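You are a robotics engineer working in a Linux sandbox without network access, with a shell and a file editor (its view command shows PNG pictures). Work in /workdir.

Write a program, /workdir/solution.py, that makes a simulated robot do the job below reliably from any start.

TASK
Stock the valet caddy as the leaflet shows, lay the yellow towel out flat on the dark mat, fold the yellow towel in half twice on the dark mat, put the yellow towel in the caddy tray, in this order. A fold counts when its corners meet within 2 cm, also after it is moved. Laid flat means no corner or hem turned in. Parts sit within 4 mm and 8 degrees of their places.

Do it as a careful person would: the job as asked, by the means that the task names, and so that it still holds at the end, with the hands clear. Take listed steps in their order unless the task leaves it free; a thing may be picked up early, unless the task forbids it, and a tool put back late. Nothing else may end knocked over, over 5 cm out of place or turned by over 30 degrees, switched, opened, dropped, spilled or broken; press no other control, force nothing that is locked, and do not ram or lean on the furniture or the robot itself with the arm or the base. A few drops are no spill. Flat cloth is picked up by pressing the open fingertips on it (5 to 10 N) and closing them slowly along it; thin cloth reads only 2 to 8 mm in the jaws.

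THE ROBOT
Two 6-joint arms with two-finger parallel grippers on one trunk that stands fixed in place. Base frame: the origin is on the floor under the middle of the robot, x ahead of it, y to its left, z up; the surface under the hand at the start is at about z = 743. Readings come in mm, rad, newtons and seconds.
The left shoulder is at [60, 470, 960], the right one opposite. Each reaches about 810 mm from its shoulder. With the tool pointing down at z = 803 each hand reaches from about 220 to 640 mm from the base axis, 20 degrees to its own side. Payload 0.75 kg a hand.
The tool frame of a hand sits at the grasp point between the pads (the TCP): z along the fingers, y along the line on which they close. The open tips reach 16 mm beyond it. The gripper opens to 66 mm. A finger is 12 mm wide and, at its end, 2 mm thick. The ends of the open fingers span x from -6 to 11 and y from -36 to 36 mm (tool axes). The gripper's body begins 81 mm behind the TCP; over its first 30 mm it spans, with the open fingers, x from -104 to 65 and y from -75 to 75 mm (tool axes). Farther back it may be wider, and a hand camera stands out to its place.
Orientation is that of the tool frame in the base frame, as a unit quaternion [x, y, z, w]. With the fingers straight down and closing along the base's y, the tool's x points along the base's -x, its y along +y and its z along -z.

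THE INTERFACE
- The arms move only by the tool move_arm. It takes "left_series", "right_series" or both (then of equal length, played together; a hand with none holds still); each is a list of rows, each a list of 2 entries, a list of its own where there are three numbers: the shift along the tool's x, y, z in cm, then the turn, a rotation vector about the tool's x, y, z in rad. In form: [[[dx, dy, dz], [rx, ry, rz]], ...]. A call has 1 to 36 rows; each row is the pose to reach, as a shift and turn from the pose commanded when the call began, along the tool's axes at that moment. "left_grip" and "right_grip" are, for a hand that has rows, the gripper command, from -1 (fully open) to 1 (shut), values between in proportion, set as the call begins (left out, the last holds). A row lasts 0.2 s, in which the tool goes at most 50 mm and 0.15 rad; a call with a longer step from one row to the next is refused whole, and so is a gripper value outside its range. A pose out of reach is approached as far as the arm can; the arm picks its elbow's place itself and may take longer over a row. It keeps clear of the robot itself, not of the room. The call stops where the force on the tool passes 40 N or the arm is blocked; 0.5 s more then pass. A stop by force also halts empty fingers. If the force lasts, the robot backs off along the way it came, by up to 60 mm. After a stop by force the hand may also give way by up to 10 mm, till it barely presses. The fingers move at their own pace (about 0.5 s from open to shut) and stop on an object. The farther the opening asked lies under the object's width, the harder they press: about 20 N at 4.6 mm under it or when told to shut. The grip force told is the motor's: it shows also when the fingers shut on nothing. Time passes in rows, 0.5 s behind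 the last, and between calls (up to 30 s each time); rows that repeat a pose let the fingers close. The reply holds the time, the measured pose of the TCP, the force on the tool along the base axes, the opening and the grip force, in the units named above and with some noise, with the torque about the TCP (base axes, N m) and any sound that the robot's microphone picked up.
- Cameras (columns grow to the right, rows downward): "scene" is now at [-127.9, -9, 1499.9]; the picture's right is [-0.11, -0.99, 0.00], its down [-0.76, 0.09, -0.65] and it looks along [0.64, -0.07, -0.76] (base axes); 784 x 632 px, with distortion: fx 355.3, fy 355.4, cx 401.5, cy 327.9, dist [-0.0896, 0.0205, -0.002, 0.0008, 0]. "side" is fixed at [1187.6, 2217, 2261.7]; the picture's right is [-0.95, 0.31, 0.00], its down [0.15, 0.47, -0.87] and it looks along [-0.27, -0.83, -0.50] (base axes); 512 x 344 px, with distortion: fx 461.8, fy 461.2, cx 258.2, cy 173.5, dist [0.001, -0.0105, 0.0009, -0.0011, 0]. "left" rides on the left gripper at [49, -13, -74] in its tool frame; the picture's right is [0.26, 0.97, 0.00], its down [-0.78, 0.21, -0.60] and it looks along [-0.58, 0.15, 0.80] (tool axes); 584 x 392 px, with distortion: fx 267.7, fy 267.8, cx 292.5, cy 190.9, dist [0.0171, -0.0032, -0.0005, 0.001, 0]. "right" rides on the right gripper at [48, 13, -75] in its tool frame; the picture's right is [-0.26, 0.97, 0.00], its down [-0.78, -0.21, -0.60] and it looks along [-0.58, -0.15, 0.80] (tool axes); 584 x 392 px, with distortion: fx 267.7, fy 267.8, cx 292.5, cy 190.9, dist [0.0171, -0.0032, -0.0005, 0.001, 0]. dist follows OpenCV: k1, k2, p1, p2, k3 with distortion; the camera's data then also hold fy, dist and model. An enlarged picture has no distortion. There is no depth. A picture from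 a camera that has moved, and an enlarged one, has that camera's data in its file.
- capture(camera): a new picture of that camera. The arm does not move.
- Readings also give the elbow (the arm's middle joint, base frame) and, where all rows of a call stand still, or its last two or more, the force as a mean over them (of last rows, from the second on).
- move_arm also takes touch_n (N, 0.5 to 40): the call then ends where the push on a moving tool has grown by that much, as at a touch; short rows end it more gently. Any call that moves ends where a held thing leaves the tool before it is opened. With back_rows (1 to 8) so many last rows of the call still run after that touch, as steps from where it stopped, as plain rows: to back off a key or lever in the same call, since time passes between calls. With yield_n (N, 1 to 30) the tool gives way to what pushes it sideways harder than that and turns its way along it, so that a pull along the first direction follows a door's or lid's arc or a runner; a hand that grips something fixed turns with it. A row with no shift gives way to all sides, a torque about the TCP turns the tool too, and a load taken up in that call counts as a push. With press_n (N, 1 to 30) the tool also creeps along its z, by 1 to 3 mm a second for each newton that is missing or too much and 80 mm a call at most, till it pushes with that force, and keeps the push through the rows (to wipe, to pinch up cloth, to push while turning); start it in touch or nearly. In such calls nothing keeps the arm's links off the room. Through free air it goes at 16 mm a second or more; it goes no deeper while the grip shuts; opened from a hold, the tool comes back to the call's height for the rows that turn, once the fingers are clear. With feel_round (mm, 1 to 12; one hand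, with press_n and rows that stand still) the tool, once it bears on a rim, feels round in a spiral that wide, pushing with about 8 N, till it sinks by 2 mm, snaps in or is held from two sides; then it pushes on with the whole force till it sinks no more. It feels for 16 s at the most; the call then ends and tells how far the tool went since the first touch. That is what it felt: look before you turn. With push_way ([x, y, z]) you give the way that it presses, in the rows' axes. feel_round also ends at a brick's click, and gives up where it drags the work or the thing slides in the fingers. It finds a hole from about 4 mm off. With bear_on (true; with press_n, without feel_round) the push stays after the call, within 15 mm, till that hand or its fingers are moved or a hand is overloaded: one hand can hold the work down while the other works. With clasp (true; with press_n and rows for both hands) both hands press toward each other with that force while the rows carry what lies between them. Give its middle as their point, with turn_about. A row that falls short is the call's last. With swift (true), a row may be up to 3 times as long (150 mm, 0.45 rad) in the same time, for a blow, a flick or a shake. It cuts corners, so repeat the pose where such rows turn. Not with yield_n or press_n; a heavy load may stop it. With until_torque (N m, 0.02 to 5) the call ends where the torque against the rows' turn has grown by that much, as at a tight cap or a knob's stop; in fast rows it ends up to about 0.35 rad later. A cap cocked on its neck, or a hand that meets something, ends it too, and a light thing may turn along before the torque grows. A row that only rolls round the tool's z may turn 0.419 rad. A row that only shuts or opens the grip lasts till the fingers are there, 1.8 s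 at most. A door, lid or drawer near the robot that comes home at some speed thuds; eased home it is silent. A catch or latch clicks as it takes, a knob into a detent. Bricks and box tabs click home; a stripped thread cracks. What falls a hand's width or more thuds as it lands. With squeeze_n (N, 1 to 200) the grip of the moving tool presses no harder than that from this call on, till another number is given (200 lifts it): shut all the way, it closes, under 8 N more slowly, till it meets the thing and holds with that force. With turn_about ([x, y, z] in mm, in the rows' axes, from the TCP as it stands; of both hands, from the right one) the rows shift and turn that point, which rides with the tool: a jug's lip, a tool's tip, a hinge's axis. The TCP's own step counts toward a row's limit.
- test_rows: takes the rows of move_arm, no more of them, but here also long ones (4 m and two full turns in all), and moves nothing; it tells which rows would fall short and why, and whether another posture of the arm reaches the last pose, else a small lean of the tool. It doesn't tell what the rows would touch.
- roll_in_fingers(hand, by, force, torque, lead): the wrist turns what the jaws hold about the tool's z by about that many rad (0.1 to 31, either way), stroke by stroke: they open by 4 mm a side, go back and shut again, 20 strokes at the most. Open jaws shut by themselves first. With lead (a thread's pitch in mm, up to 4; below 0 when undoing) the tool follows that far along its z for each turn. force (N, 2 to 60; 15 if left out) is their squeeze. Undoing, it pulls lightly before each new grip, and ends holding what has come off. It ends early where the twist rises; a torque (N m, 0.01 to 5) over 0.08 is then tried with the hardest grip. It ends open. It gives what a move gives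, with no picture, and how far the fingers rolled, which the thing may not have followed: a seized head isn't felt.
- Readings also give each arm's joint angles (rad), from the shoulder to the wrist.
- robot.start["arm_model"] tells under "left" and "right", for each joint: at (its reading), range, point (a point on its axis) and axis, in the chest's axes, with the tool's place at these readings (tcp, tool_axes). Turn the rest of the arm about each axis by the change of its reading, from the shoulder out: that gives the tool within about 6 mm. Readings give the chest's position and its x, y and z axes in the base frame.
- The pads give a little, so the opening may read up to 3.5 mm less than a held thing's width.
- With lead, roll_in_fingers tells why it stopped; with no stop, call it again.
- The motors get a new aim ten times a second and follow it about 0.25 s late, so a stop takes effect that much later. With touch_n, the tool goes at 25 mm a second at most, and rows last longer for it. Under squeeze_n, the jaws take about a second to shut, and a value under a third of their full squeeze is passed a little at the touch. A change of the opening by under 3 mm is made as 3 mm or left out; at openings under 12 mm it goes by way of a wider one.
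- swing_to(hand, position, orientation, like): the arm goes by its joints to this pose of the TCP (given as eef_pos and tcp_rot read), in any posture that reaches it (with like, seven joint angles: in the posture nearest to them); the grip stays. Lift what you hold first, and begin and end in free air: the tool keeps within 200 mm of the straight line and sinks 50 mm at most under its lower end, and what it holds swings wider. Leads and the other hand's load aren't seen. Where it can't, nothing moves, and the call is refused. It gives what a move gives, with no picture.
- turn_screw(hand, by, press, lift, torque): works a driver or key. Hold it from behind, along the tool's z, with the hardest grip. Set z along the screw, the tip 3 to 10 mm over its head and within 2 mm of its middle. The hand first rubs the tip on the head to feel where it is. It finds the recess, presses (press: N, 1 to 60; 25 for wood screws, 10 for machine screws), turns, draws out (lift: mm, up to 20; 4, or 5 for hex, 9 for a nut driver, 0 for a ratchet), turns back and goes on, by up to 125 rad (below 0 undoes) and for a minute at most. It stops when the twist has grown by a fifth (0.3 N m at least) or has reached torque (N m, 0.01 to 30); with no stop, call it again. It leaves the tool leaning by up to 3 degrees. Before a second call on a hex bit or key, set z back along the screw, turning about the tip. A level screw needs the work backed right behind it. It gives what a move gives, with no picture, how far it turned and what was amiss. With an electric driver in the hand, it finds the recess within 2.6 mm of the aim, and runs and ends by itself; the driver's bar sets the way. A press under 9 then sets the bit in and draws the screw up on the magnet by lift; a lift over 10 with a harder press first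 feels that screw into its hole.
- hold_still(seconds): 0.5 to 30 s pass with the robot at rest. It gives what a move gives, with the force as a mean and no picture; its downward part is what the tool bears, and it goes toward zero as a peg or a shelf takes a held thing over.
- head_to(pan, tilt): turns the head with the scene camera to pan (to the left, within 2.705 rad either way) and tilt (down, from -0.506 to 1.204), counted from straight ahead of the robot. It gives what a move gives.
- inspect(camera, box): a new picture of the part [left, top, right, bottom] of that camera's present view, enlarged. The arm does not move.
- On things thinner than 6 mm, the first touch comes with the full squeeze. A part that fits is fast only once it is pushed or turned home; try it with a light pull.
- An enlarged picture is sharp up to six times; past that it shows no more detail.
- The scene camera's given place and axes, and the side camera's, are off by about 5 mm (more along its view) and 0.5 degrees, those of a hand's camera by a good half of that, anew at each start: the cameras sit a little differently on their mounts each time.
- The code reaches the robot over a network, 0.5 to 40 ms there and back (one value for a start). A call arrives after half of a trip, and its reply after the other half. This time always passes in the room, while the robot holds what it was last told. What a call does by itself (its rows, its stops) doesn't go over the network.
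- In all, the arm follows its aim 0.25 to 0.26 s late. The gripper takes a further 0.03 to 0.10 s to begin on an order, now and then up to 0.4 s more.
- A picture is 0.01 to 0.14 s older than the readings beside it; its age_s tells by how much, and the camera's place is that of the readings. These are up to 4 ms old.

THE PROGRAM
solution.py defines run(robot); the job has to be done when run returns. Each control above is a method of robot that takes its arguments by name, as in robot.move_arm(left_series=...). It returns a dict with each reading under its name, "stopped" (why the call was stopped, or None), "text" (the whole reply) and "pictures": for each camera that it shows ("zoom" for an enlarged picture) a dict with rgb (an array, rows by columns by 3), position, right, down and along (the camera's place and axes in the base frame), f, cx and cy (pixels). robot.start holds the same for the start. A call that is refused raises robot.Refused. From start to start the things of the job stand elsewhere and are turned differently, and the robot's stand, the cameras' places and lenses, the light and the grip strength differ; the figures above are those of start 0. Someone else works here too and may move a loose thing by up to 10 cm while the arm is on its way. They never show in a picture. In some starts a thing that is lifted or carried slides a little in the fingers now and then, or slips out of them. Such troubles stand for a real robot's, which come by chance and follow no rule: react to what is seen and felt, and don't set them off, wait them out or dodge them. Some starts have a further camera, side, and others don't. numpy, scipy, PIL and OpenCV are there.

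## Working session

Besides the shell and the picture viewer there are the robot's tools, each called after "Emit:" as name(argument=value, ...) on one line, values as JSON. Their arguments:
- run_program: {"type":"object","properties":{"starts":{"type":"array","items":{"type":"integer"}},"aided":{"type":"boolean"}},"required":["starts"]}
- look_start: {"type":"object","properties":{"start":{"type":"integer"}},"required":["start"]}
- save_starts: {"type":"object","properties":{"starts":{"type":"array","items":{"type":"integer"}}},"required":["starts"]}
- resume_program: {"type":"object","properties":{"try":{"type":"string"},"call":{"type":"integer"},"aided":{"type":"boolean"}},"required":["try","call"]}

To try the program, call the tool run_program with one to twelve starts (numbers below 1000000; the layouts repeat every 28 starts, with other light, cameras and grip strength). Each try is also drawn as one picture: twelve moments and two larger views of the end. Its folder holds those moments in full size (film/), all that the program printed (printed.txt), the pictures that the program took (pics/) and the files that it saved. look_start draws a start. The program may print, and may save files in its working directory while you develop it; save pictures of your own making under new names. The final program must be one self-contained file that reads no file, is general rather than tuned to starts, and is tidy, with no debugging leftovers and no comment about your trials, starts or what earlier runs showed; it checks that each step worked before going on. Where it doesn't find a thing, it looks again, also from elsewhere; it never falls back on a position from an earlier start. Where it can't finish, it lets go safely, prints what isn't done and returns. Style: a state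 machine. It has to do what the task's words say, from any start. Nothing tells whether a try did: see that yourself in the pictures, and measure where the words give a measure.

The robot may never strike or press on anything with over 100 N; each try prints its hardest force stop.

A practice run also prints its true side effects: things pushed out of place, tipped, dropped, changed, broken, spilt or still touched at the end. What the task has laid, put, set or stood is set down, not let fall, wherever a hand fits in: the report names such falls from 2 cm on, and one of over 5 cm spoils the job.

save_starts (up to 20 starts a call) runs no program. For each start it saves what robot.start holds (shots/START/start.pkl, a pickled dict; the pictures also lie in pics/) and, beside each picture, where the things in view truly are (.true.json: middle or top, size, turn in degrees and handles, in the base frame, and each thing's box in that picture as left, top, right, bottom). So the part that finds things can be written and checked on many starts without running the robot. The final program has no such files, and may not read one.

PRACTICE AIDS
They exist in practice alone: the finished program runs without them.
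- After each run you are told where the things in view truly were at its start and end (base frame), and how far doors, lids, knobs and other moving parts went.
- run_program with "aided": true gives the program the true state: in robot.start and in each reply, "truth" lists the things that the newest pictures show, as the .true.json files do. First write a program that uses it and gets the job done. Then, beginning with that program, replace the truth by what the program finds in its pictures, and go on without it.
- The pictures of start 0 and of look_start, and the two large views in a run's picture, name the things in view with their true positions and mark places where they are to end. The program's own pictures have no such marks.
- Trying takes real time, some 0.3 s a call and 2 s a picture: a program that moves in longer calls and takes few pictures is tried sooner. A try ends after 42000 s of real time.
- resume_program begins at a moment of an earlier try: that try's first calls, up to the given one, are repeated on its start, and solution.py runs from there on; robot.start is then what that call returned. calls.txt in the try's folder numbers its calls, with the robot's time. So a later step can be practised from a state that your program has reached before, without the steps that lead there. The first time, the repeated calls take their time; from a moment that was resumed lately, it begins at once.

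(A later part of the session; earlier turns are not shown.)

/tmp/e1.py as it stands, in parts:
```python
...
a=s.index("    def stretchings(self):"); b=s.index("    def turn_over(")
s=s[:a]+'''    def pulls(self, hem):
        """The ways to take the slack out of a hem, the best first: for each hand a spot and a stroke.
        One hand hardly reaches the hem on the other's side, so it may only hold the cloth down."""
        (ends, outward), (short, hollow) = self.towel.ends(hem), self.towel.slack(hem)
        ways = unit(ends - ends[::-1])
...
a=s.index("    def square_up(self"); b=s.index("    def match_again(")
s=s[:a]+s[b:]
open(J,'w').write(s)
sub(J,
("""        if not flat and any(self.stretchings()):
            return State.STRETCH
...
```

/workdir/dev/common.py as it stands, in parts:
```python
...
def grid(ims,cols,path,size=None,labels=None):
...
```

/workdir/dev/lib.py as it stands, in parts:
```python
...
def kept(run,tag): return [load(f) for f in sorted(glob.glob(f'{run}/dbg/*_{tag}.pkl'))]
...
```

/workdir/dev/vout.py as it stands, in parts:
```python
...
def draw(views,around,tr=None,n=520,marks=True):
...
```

View /workdir/view/a.png

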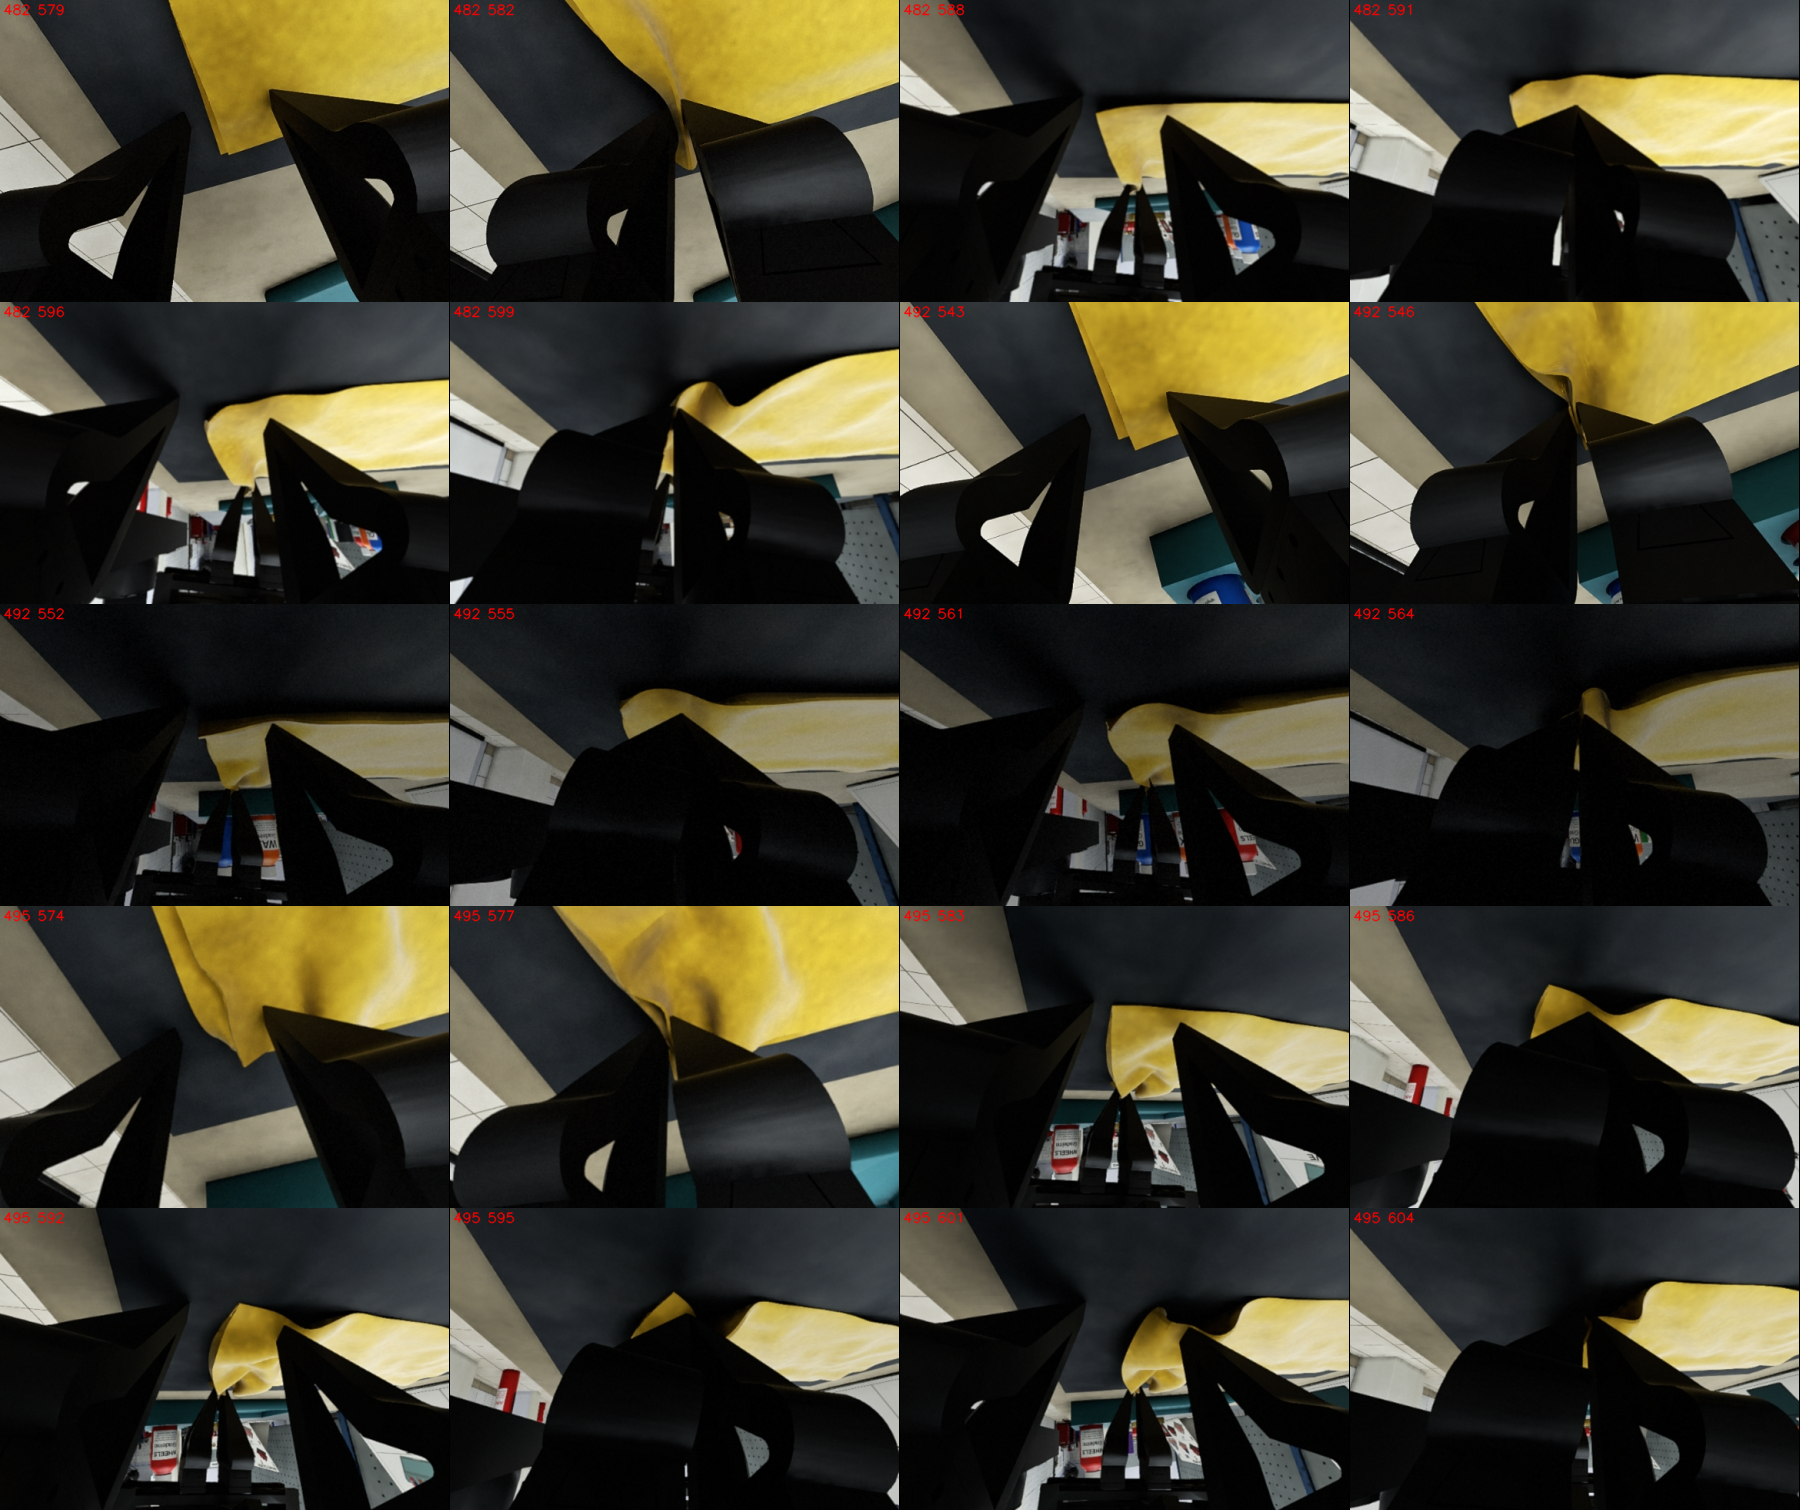

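```bash
cd /workdir/dev; cat vs.py vout.py; cat > vt.py <<'E'
"""vt.py cols size mm TAG RUN... : top view of the first scan after 'TOWEL TAG'"""
from vout import *
import glob,re
cols,sz,mm=map(int,sys.argv[1:4]); tag=sys.argv[4]; ims=[];lab=[]
for n in sys.argv[5:]:
  for r in sorted(glob.glob(f'/workdir/runs/{int(n):03d}_start*')):
    ks=None
    for l in open(r+'/log.txt'):
        if 'TOWEL '+tag in l:
            c=int(l[1:].split()[0]); ks=ks or kept(r,'scan'); kk=[k for k in ks if k['n']>=c-2]
            if not kk: break
            k=kk[0]
            T=dict(k['truth']); T['yellow towel']=dict(T['yellow towel'],own_corners=eval(re.search(r'\[\[.*?\]\]',l)[0]))
            im,o=draw(k['obj'],k['around'],T,mm,marks=True); ims.append(im); lab.append(f"{r.split('/')[-1]} n{c}")
            if not os.environ.get('ALL'): break
grid(ims,cols,'/workdir/view/a.png',size=(sz,sz),labels=lab)
E
python3 vt.py 4 450 380 turned 146
```

```text
"""vs.py RUN cols size mm start:call,call ... : top views of the scans nearest after those calls"""
from vout import *
n,cols,sz,mm=map(int,sys.argv[1:5]); ims=[];lab=[]
for a in sys.argv[5:]:
    s,cs=a.split(':'); ks=kept(f'/workdir/runs/{n:03d}_start{s}','scan')
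    for c in map(int,cs.split(',')):
        k=next(k for k in ks if k['n']>=c-1); im,o=draw(k['obj'],k['around'],k['truth'] if 'yellow towel' in k['truth'] else None,mm,marks=False); ims.append(im); lab.append(f"{s} n{k['n']}")
grid(ims,cols,'/workdir/view/a.png',size=(sz,sz),labels=lab)
from lib import *
def ortho(views,low,n,z=744.5):
    g=at(plan_grid(low,low+n,1.0),z); tot=np.zeros(g.shape); W=np.zeros(g.shape[:2])
    for v in views:
        r=g-v.origin; st=-unit(r)[...,2]; w=v.sees(g)*(st>0.6)*(400*st/length(r))**12
        tot+=w[...,None]*v.sample(v.rgb,g); W+=w
    return (tot/(W[...,None]+1e-30)).astype(np.uint8)
def draw(views,around,tr=None,n=520,marks=True):
    o=Outline(views,np.array(around,float)); 
    c=(o.border.min(0)+o.border.max(0))/2 if len(o.border) else np.array(around[:2],float)
    low=np.round(c)-n//2; im=np.ascontiguousarray(ortho(views,low,n)[::-1,::-1])
    px=lambda p:(int(round(n-1-(p[1]-low[1]))),int(round(n-1-(p[0]-low[0]))))
    if marks and len(o.border):
        for p in o.border[::4]: cv2.circle(im,px(p),0,(255,0,0),-1)
        for k in o.corners()[:6]:
            for w,r in zip(k.ways,k.runs): cv2.line(im,px(k.point),px(k.point+w*20),(0,0,255),1)
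            cv2.putText(im,'%.1f'%k.flaw,px(k.point-k.inward*22+[-5,12]),0,0.5,(0,255,255),1,cv2.LINE_AA)
    if tr is not None:
        for i,p in enumerate(tr['yellow towel']['own_corners']): cv2.circle(im,px(p),4,(255,0,255),1); cv2.putText(im,'%d:%d'%(i,p[2]-743),px(np.array(p)+[8,-8,0]),0,0.4,(255,255,255),1,cv2.LINE_AA)
    return im,o
if __name__=='__main__':
    n=int(sys.argv[1]); cols=int(sys.argv[2]); sz=int(sys.argv[3]); sel=sys.argv[4].split(',') if len(sys.argv)>4 and sys.argv[4]!='all' else None; which=list(map(int,sys.argv[5].split(','))) if len(sys.argv)>5 else None
    ims=[];lab=[]
    for r in runs(n):
        s=r.split('start')[-1]
        if sel and s not in sel: continue
        ks=kept(r,'scan')
        for i,k in enumerate(ks):
            if which and i not in which and i-len(ks) not in which: continue
            im,o=draw(k['obj'],k['around'],k['truth'] if 'yellow towel' in k['truth'] else None); ims.append(im); lab.append(f"{s} #{i} n{k['n']} v{len(k['obj'])} a{o.area/SIDE**2:.2f}")
    grid(ims,cols,'/workdir/view/a.png',size=(sz,sz),labels=lab)Traceback (most recent call last):
  File "/workdir/dev/vt.py", line 14, in <module>
    im,o=draw(k['obj'],k['around'],T,mm,marks=True); ims.append(im); lab.append(f"{r.split('/')[-1]} n{c}")
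         ~~~~^^^^^^^^^^^^^^^^^^^^^^^^^^^^^^^^^^^^^^
  File "/workdir/dev/vout.py", line 16, in draw
    for w,r in zip(k.ways,k.runs): cv2.line(im,px(k.point),px(k.point+w*20),(0,0,255),1)
                          ^^^^^^
AttributeError: 'Corner' object has no attribute 'runs'
```

View /workdir/view/a.png

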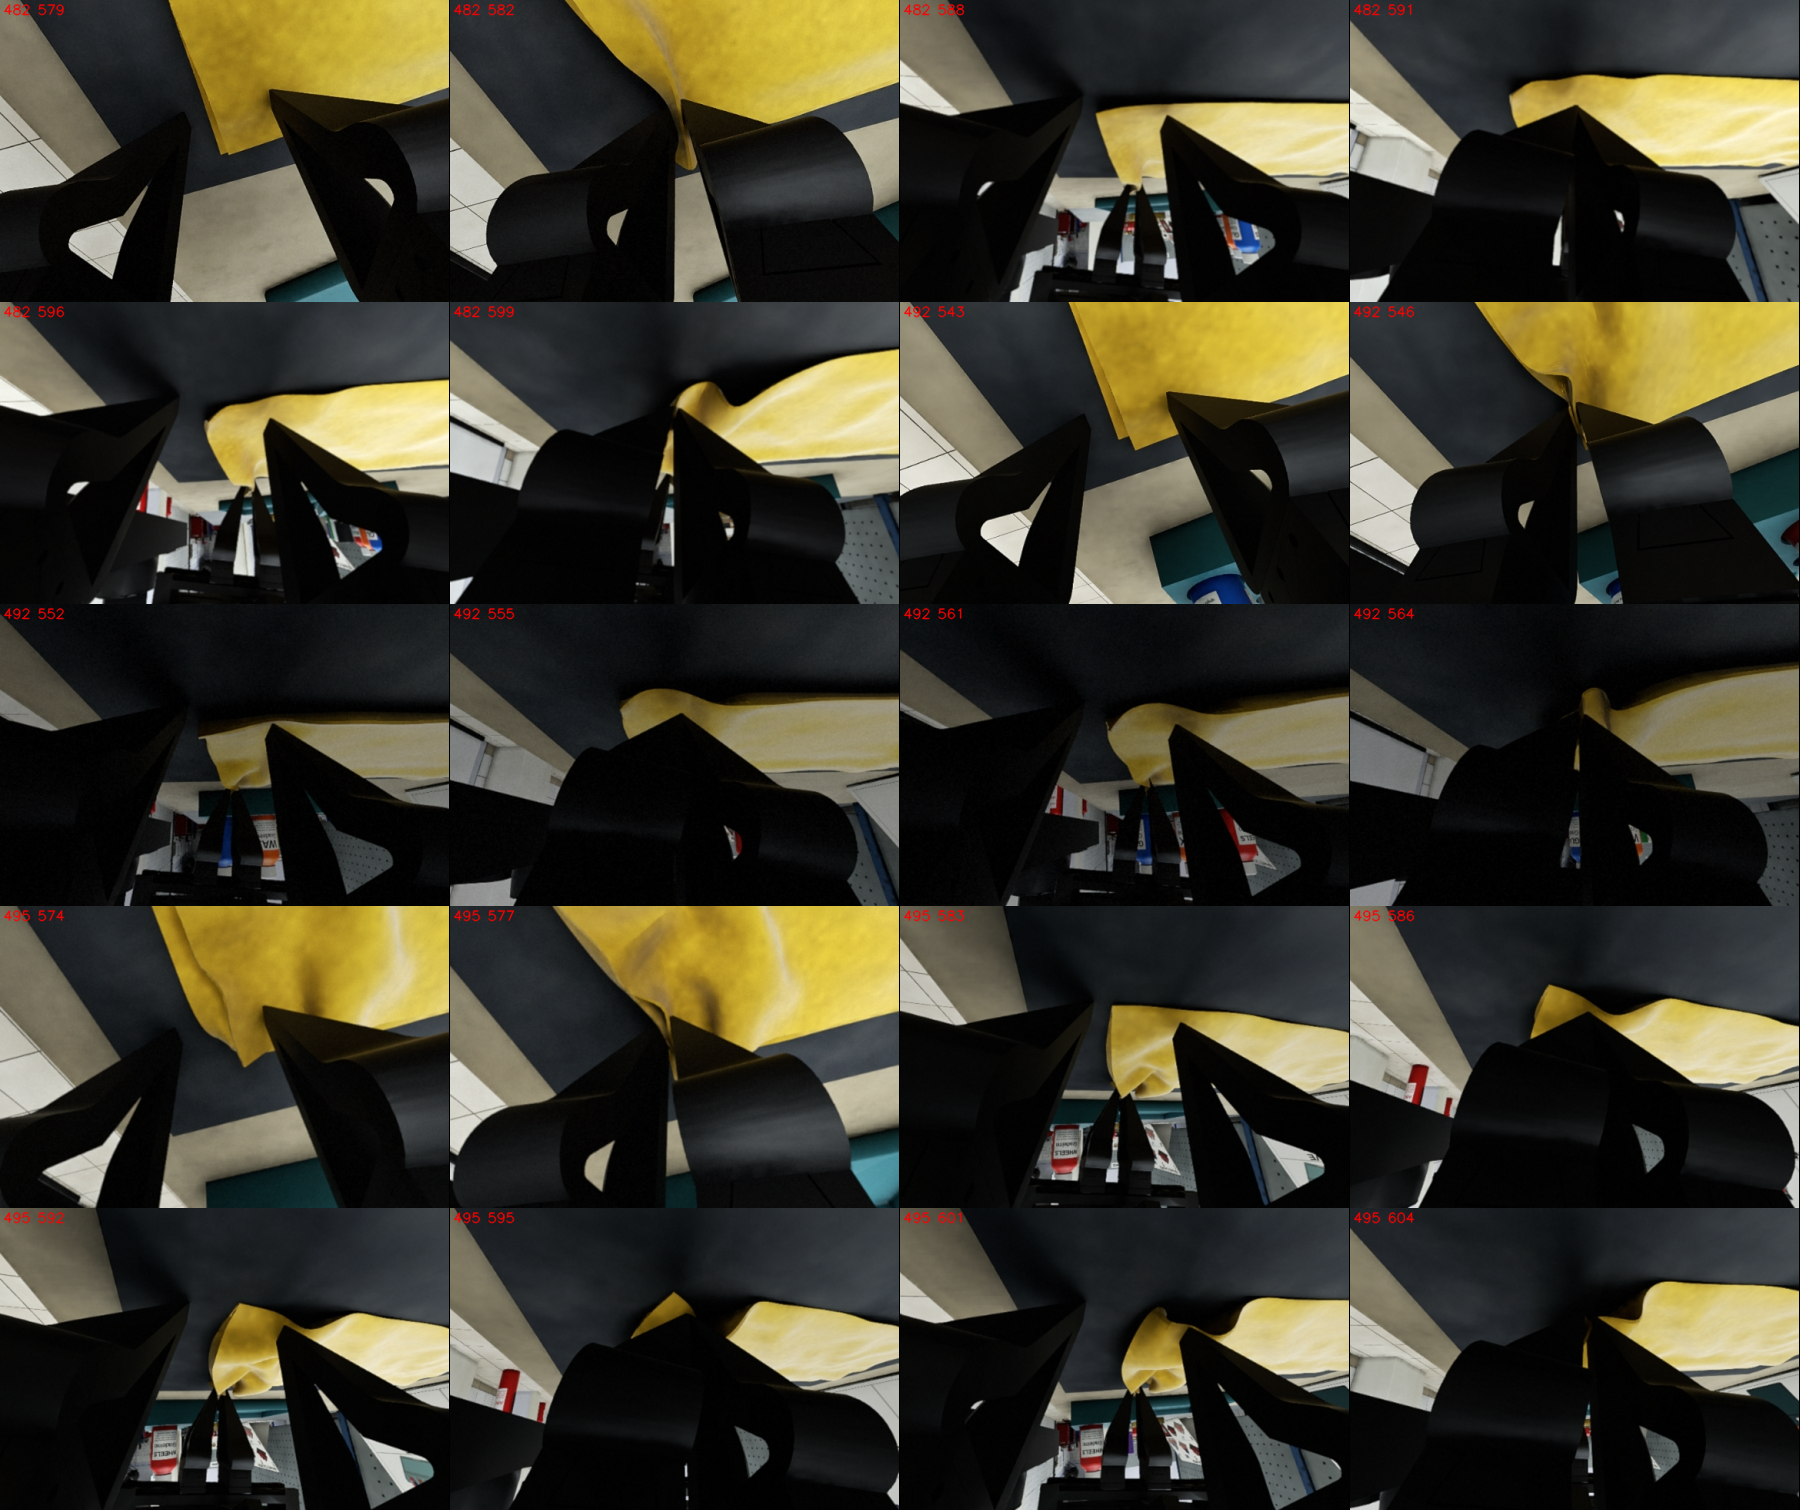

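```bash
cd /workdir/dev; rm ../view/a.png; sed -i 's/marks=True/marks=False/' vt.py; python3 vt.py 4 420 380 turned 146; python3 t10.py 137 138 146
```

```text
137 421 O1/0 z5,1,1,8     l  -2   1 s  -2   2 w1.9 1.9 | hung dz  -3 -13 dy  17  26 | laid   2  28 dx  -5  -6 | wide -13   4
137 424 O1/0 z5,1,6,6     l   0   0 s   0   4 w2.0 2.0 | hung dz  -1 -10 dy  11  11 | laid   5   6 dx  -9  -1 | wide  -1   0
137 425 O1/0 z2,1,7,1     l  -3   0 s  -1   0 w4.0 4.5 | hung dz   1 -14 dy  16  18 | laid   9   3 dx  -2 -12 | wide  -3   0
137 426 O1/0 z9,1,1,2     l   0   0 s   0   0 w2.1 2.1 | hung dz   1  -9 dy  21  12 | laid   6  19 dx   4   6 | wide -13   4
137 428 T1/1 z1,2,21,8    l   0   1 s   0   1 w2.0 2.0 | hung dz   0 -17 dy  13  36 | laid  12   3 dx   7  18 | wide  -7   2
137 430 O1/0 z2,1,1,3     l   0   0 s   0   0 w2.0 2.0 | hung dz -25  -9 dy  31   8 | laid -10   9 dx -13  -9 | wide  -3  -1
137 433 O1/0 z5,3,1,8     l   0   0 s   2   0 w2.0 2.0 | hung dz  -1  -3 dy  19   3 | laid   5   8 dx -11  29 | wide  -6   1
137 436 O1/0 z1,1,1,7     l   1  -1 s   2  -2 w2.0 2.0 | hung dz  -1 -13 dy  15   6 | laid   5  -3 dx  -3   5 | wide  -1  -2
137 439 O1/0 z17,1,1,7    l  -1   0 s   0   0 w2.0 2.0 | hung dz   3 -12 dy  13  15 | laid   5  17 dx  -1  12 | wide  -6   0
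137 444 O1/0 z15,1,3,11   l   4   0 s   3   0 w4.3 2.4 | hung dz   7  -6 dy  26  23 | laid  12  18 dx  -4   9 | wide -15   8
137 445 O1/0 z19,1,1,10   l   0   0 s  -1  -1 w1.9 1.9 | hung dz  22  -9 dy  24  13 | laid  28   3 dx -27  -2 | wide  -8  -2
138 450 O1/0 z2,1,1,1     l  -2   0 s  -2   0 w2.0 2.0 | hung dz  -4 -16 dy  15  10 | laid   0  -6 dx -10  21 | wide -10  -6
138 451 O1/0 z1,1,2,11    l   0   0 s   1   0 w1.9 1.9 | hung dz  25  -6 dy  10   9 | laid  40   6 dx   7  24 | wide   9  -2
138 455 O1/0 z1,1,1,1     l   0   1 s   0   1 w1.9 2.2 | hung dz  -1 -12 dy   8  14 | laid   4  -1 dx  -6   2 | wide  -6   0
138 455 T2/2 z10,1,1,1    l   0  -2 s   0  -1 w2.2 1.9 | hung dz  25 -23 dy  13  54 | laid  40 -33 dx  21  26 | wide  -6   2
138 457 O1/0 z1,1,3,10    l  -1   1 s  -1   4 w7.6 2.0 | hung dz  13   2 dy  41  21 | laid  68  32 dx   2  25 | wide   5 -25
138 457 T2/3 z8,15,1,13   l   1   3 s  -2   3 w2.0 2.0 | hung dz -31   8 dy  28  36 | laid -28  31 dx -18   9 | wide   2 -13
138 460 O1/0 z5,1,1,1     l   5   0 s   4   0 w2.0 2.0 | hung dz  -1 -10 dy  14   1 | laid   7   0 dx  -2  -9 | wide -10   5
138 460 O2/0 z5,1,3,1     l   0  -1 s   0   0 w2.0 2.0 | hung dz  -5   0 dy  11  17 | laid   4  26 dx  -6 -15 | wide   0   0
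138 460 O3/0 z12,3,2,1    l   0   2 s  -1   2 w2.0 2.0 | hung dz  -1  -4 dy  14  19 | laid   5   9 dx -18  -4 | wide  -3  -1
138 462 S1/2 z1,1,1,3     l  -1  -1 s   0  -1 w4.5 2.0 | hung dz  -6 -35 dy   5   8 | laid  -5 -28 dx  10   8 | wide -11  17
138 463 O1/0 z7,1,1,10    l  -1   0 s  -2   1 w2.1 6.7 | hung dz   3   8 dy   6  12 | laid  12   7 dx  -4   6 | wide  -5   2
138 463 T2/1 z8,8,10,3    l   0   0 s   3   0 w2.1 2.1 | hung dz  24 -14 dy  27  11 | laid  51  12 dx  16   0 | wide   5   2
138 466 O1/0 z6,1,1,1     l  -2   0 s   0   1 w2.1 2.1 | hung dz  -3 -15 dy  11   3 | laid   6   0 dx   3  -4 | wide  -4  -2
138 466 T2/2 z1,5,1,5     l  -1  -1 s  -1  -1 w2.1 2.1 | hung dz  -2  -9 dy   3   7 | laid   7   9 dx   4  -4 | wide  -5  -3
138 470 O2/3 z8,6,2,8     l   0  -1 s  -1  -3 w8.1 7.9 | hung dz -12 -18 dy  23  20 | laid  -6 -17 dx -10  14 | wide   0 -13
138 471 O1/0 z9,1,1,10    l   0  -1 s   1   0 w2.0 2.0 | hung dz   1 -10 dy  11  28 | laid   8   4 dx   1   2 | wide -19   6
138 471 S2/3 z1,1,15,14   l   2  -1 s   3  -1 w2.0 9.5 | hung dz   5  -9 dy  -1  23 | laid  11 -12 dx  -4 -18 | wide -12   3
146 477 O1/0 z5,1,3,7     l  -2   0 s  21  21 w2.0 6.4 | hung dz   4 -26 dy  30   6 | laid   7  -1 dx  21 -94 | wide  -6   1
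146 479 O1/0 z2,1,3,9     l   0   0 s  24  27 w2.1 3.2 | hung dz  21 -14 dy  24   8 | laid  31   9 dx   7   6 | wide  13  -1
146 480 O1/0 z1,1,5,4     l   0  -1 s  21  18 w1.9 2.2 | hung dz  -1 -10 dy  12  18 | laid   7  24 dx  -3   8 | wide  -9   6
146 481 O1/0 z2,1,1,4     l  -1   2 s  19  26 w2.1 1.7 | hung dz  -9 -12 dy  14  44 | laid   4  18 dx -13 -30 | wide  -4  10
146 482 O1/0 z6,4,1,1     l   0   0 s  25  20 w1.7 2.0 | hung dz   2  -8 dy  29  11 | laid  14   7 dx   0  -2 | wide  -2   0
146 486 O1/0 z1,1,1,1     l   0  -1 s  21  20 w1.8 7.3 | hung dz   2 -40 dy   2  25 | laid  18 -40 dx  15  16 | wide  -4   1
146 489 S1/1 z14,1,1,11   l  -1  -1 s  21  18 w1.8 2.1 | hung dz -27 -35 dy  20  30 | laid -27 -30 dx  14   5 | wide   6   0
146 492 O1/0 z1,1,1,3     l   0  -2 s  25  23 w2.1 3.4 | hung dz   6  -2 dy   2  20 | laid   9  11 dx -20  -5 | wide  -8   2
146 495 O1/0 z10,1,1,7    l  -1  -1 s  21  22 w1.9 1.9 | hung dz   1 -10 dy  12  33 | laid   4  26 dx   2   9 | wide -11   8
146 496 O1/0 z3,1,2,5     l   0   1 s  17  18 w10.7 5.7 | hung dz  -1  -2 dy  10  18 | laid   7  29 dx -18  -4 | wide   1   4
146 501 O1/0 z1,1,1,11    l   0   0 s  23  28 w2.0 3.7 | hung dz   5  11 dy   1  32 | laid  14  12 dx  -2   0 | wide  -3  -3
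```

View /workdir/view/a.png

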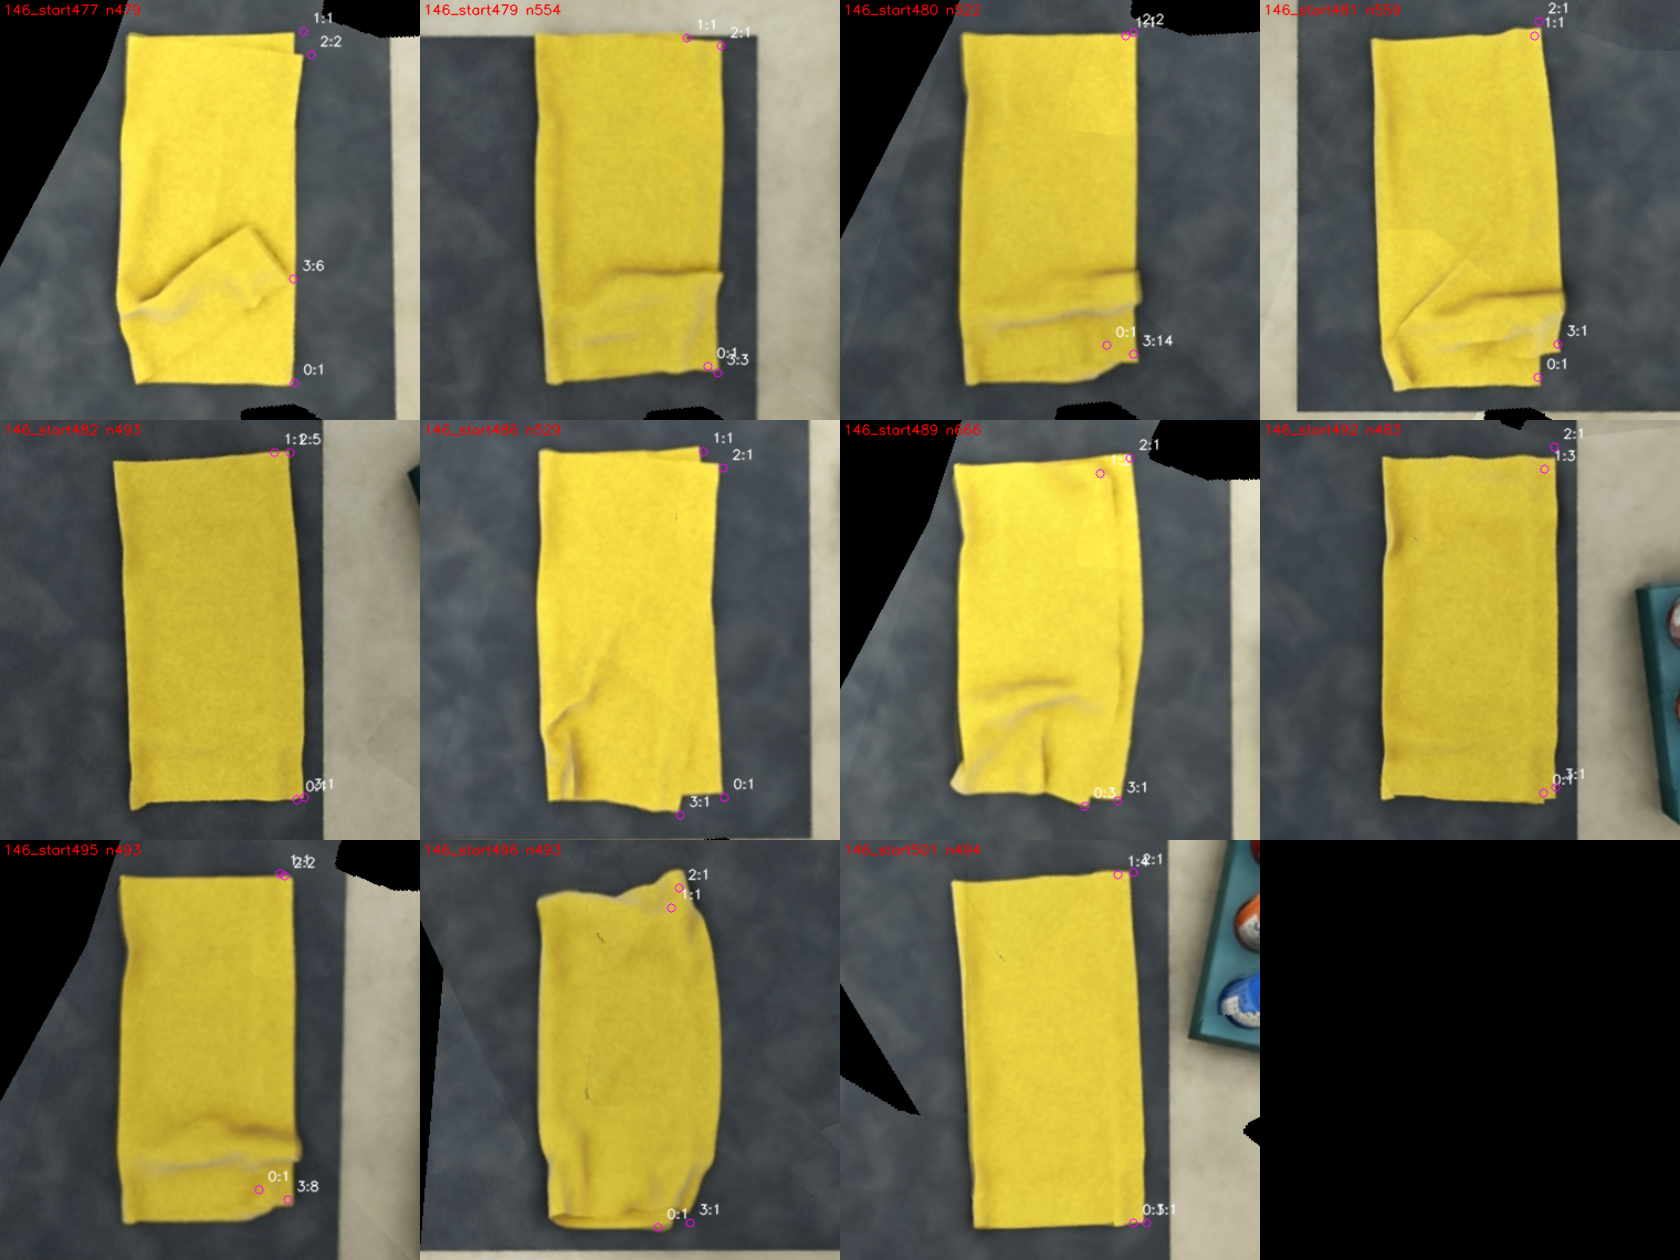

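```bash
cd /workdir/dev; rm ../view/a.png; python3 vt.py 7 270 380 turned 137 138; diff ../src_138/70_cloth.py ../src/70_cloth.py; diff ../src_138/90_towel_job.py ../src/90_towel_job.py; grep -h "ERR shut" ../runs/146_*/log.txt; grep -h "ERR shut" ../runs/138_*/log.txt | head -8
```

```text
13c13
< DIPS = {0: -0.12, 1: 0.033, 2: 0.135, 4: 0.12}      # a hand's lean with one fingertip on so many layers
---
> DIPS = {0: -0.12, 1: 0.033, 2: 0.135, 4: 0.06}      # a hand's lean with one fingertip on so many layers
103,104c103,105
< def pinch_together(rig, places, opening):
<     """Pinches the cloth up with both hands at once."""
---
> def pinch_together(rig, places, opening, way):
>     """Pinches the cloth up with both hands at once. One fingertip of each stays while the other
>     sweeps along a way, so that they gather just what lay between them."""
110c111
<     rig.press(dict.fromkeys(places, STILL), PRESS + 2, rows=9, opening=0.0, squeeze_n=20)
---
>     rig.press(dict.fromkeys(places, (opening / 2 + 4) * way), PRESS + 2, rows=8, opening=0.0, squeeze_n=20)
129a131
>     if END_GRASP <= grasp < STACK_GRASP: keep('end', rig.look(arm))  # dev
137a140
>     if END_GRASP <= grasp < STACK_GRASP: keep('end', rig.look(arm))  # dev
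224c227
<                 under_seen = (np.ptp(reaches, axis=0) > 3) | (overhang > 0)
---
>                 under_seen = (reaches.max(0) - reaches[0] > 3.5) | (overhang > 0)
37c37
<         return bool(np.all(np.abs(self.mat.local(outline.border)) < MAT_HALF + 2 * FRINGE))
---
>         return bool(np.all(np.abs(self.mat.local(outline.border)) < MAT_HALF + 4 * FRINGE))
282a283
>         way = -across(line)
284,285c285,287
<         pinch_together(rig, {arm: pinch_place(arm, side - arm.side * 50 * line, across(line), CLOTH_Z, -math.pi / 2)
<                              for arm, side in zip(rig.arms, sides)}, RIDGE_OPENING)
---
>         pinch_together(rig, {arm: pinch_place(arm, side - arm.side * 50 * line, way, CLOTH_Z, -math.pi / 2, dip=DIPS[1],
>                                               stroke=RIDGE_OPENING / 2 * way)
>                              for arm, side in zip(rig.arms, sides)}, RIDGE_OPENING, way)
359c361
<         for tilt, stops in ((-0.22, track[2:]), (-0.36, [track[-1] + at(20 * across(way), 0.0)])):
---
>         for tilt, stops in ((-0.22, track[2:]), (-0.36, [track[-1] + at(20 * across(way), 0.0)]), (-0.02, track[-1:])):
391c393
<         if not self.seek_towel().measures(HALF, 35, 35, 40) or self.towel.seam() > 0.22:
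---
>         if not self.seek_towel().measures(HALF, 35, 35, 40) or self.towel.seam() > 0.14:
[468 749s 1309r] ERR shut [21.9,-8.9,0.7] [21.1,2.2,0.1] [6.40,2.00]
[543 807s 1444r] ERR shut [27.2,-6.6,1.6] [24.0,5.0,0.6] [3.20,2.10]
[511 813s 1448r] ERR shut [18.1,-6.7,0.5] [21.5,2.4,0.1] [2.20,1.90]
[548 880s 1507r] ERR shut [26.2,-9.8,-0.1] [19.6,4.7,0.5] [1.70,2.10]
[482 765s 1315r] ERR shut [20.7,-4.0,0.5] [25.4,8.1,0.2] [2.00,1.70]
[518 822s 1386r] ERR shut [20.7,-2.2,1.8] [21.6,3.7,0.4] [7.30,1.80]
[655 1066s 1764r] ERR shut [18.9,-3.0,1.8] [21.1,4.9,-0.2] [2.10,1.80]
[472 750s 1344r] ERR shut [23.1,-3.8,1.7] [25.3,6.9,0.4] [3.40,2.10]
[482 748s 1317r] ERR shut [22.6,-3.7,1.0] [21.3,4.0,0.6] [1.90,1.90]
[482 750s 1337r] ERR shut [18.5,-10.9,2.1] [17.5,2.2,-0.6] [5.70,10.70]
[483 760s 1303r] ERR shut [28.2,-4.7,1.6] [23.7,4.4,1.1] [3.70,2.00]
[477 765s 1057r] ERR shut [-0.63,-4.87,-1.17] [-2.72,1.5,0.37] [2.00,2.00]
[538 797s 1151r] ERR shut [0.89,-2.08,0.73] [1.42,-0.31,0.08] [1.90,1.90]
[535 872s 1202r] ERR shut [1.0,-5.0,0.9] [-0.31,1.12,-0.12] [2.20,1.90]
[1301 2242s 3985r] ERR shut [-1.81,0.04,0.86] [-0.35,-0.42,-0.31] [1.90,2.20]
[555 906s 1273r] ERR shut [4.04,-2.38,0.61] [-1.65,-0.9,0.02] [2.00,7.60]
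[1263 2224s 3794r] ERR shut [3.99,-4.39,0.04] [-2.15,4.32,-0.16] [2.00,2.00]
[483 746s 1095r] ERR shut [0.28,-4.12,1.25] [4.33,3.36,0.37] [2.00,2.00]
[820 1319s 2582r] ERR shut [-0.75,-1.31,1.11] [0.75,-0.13,0.36] [2.00,2.00]
```

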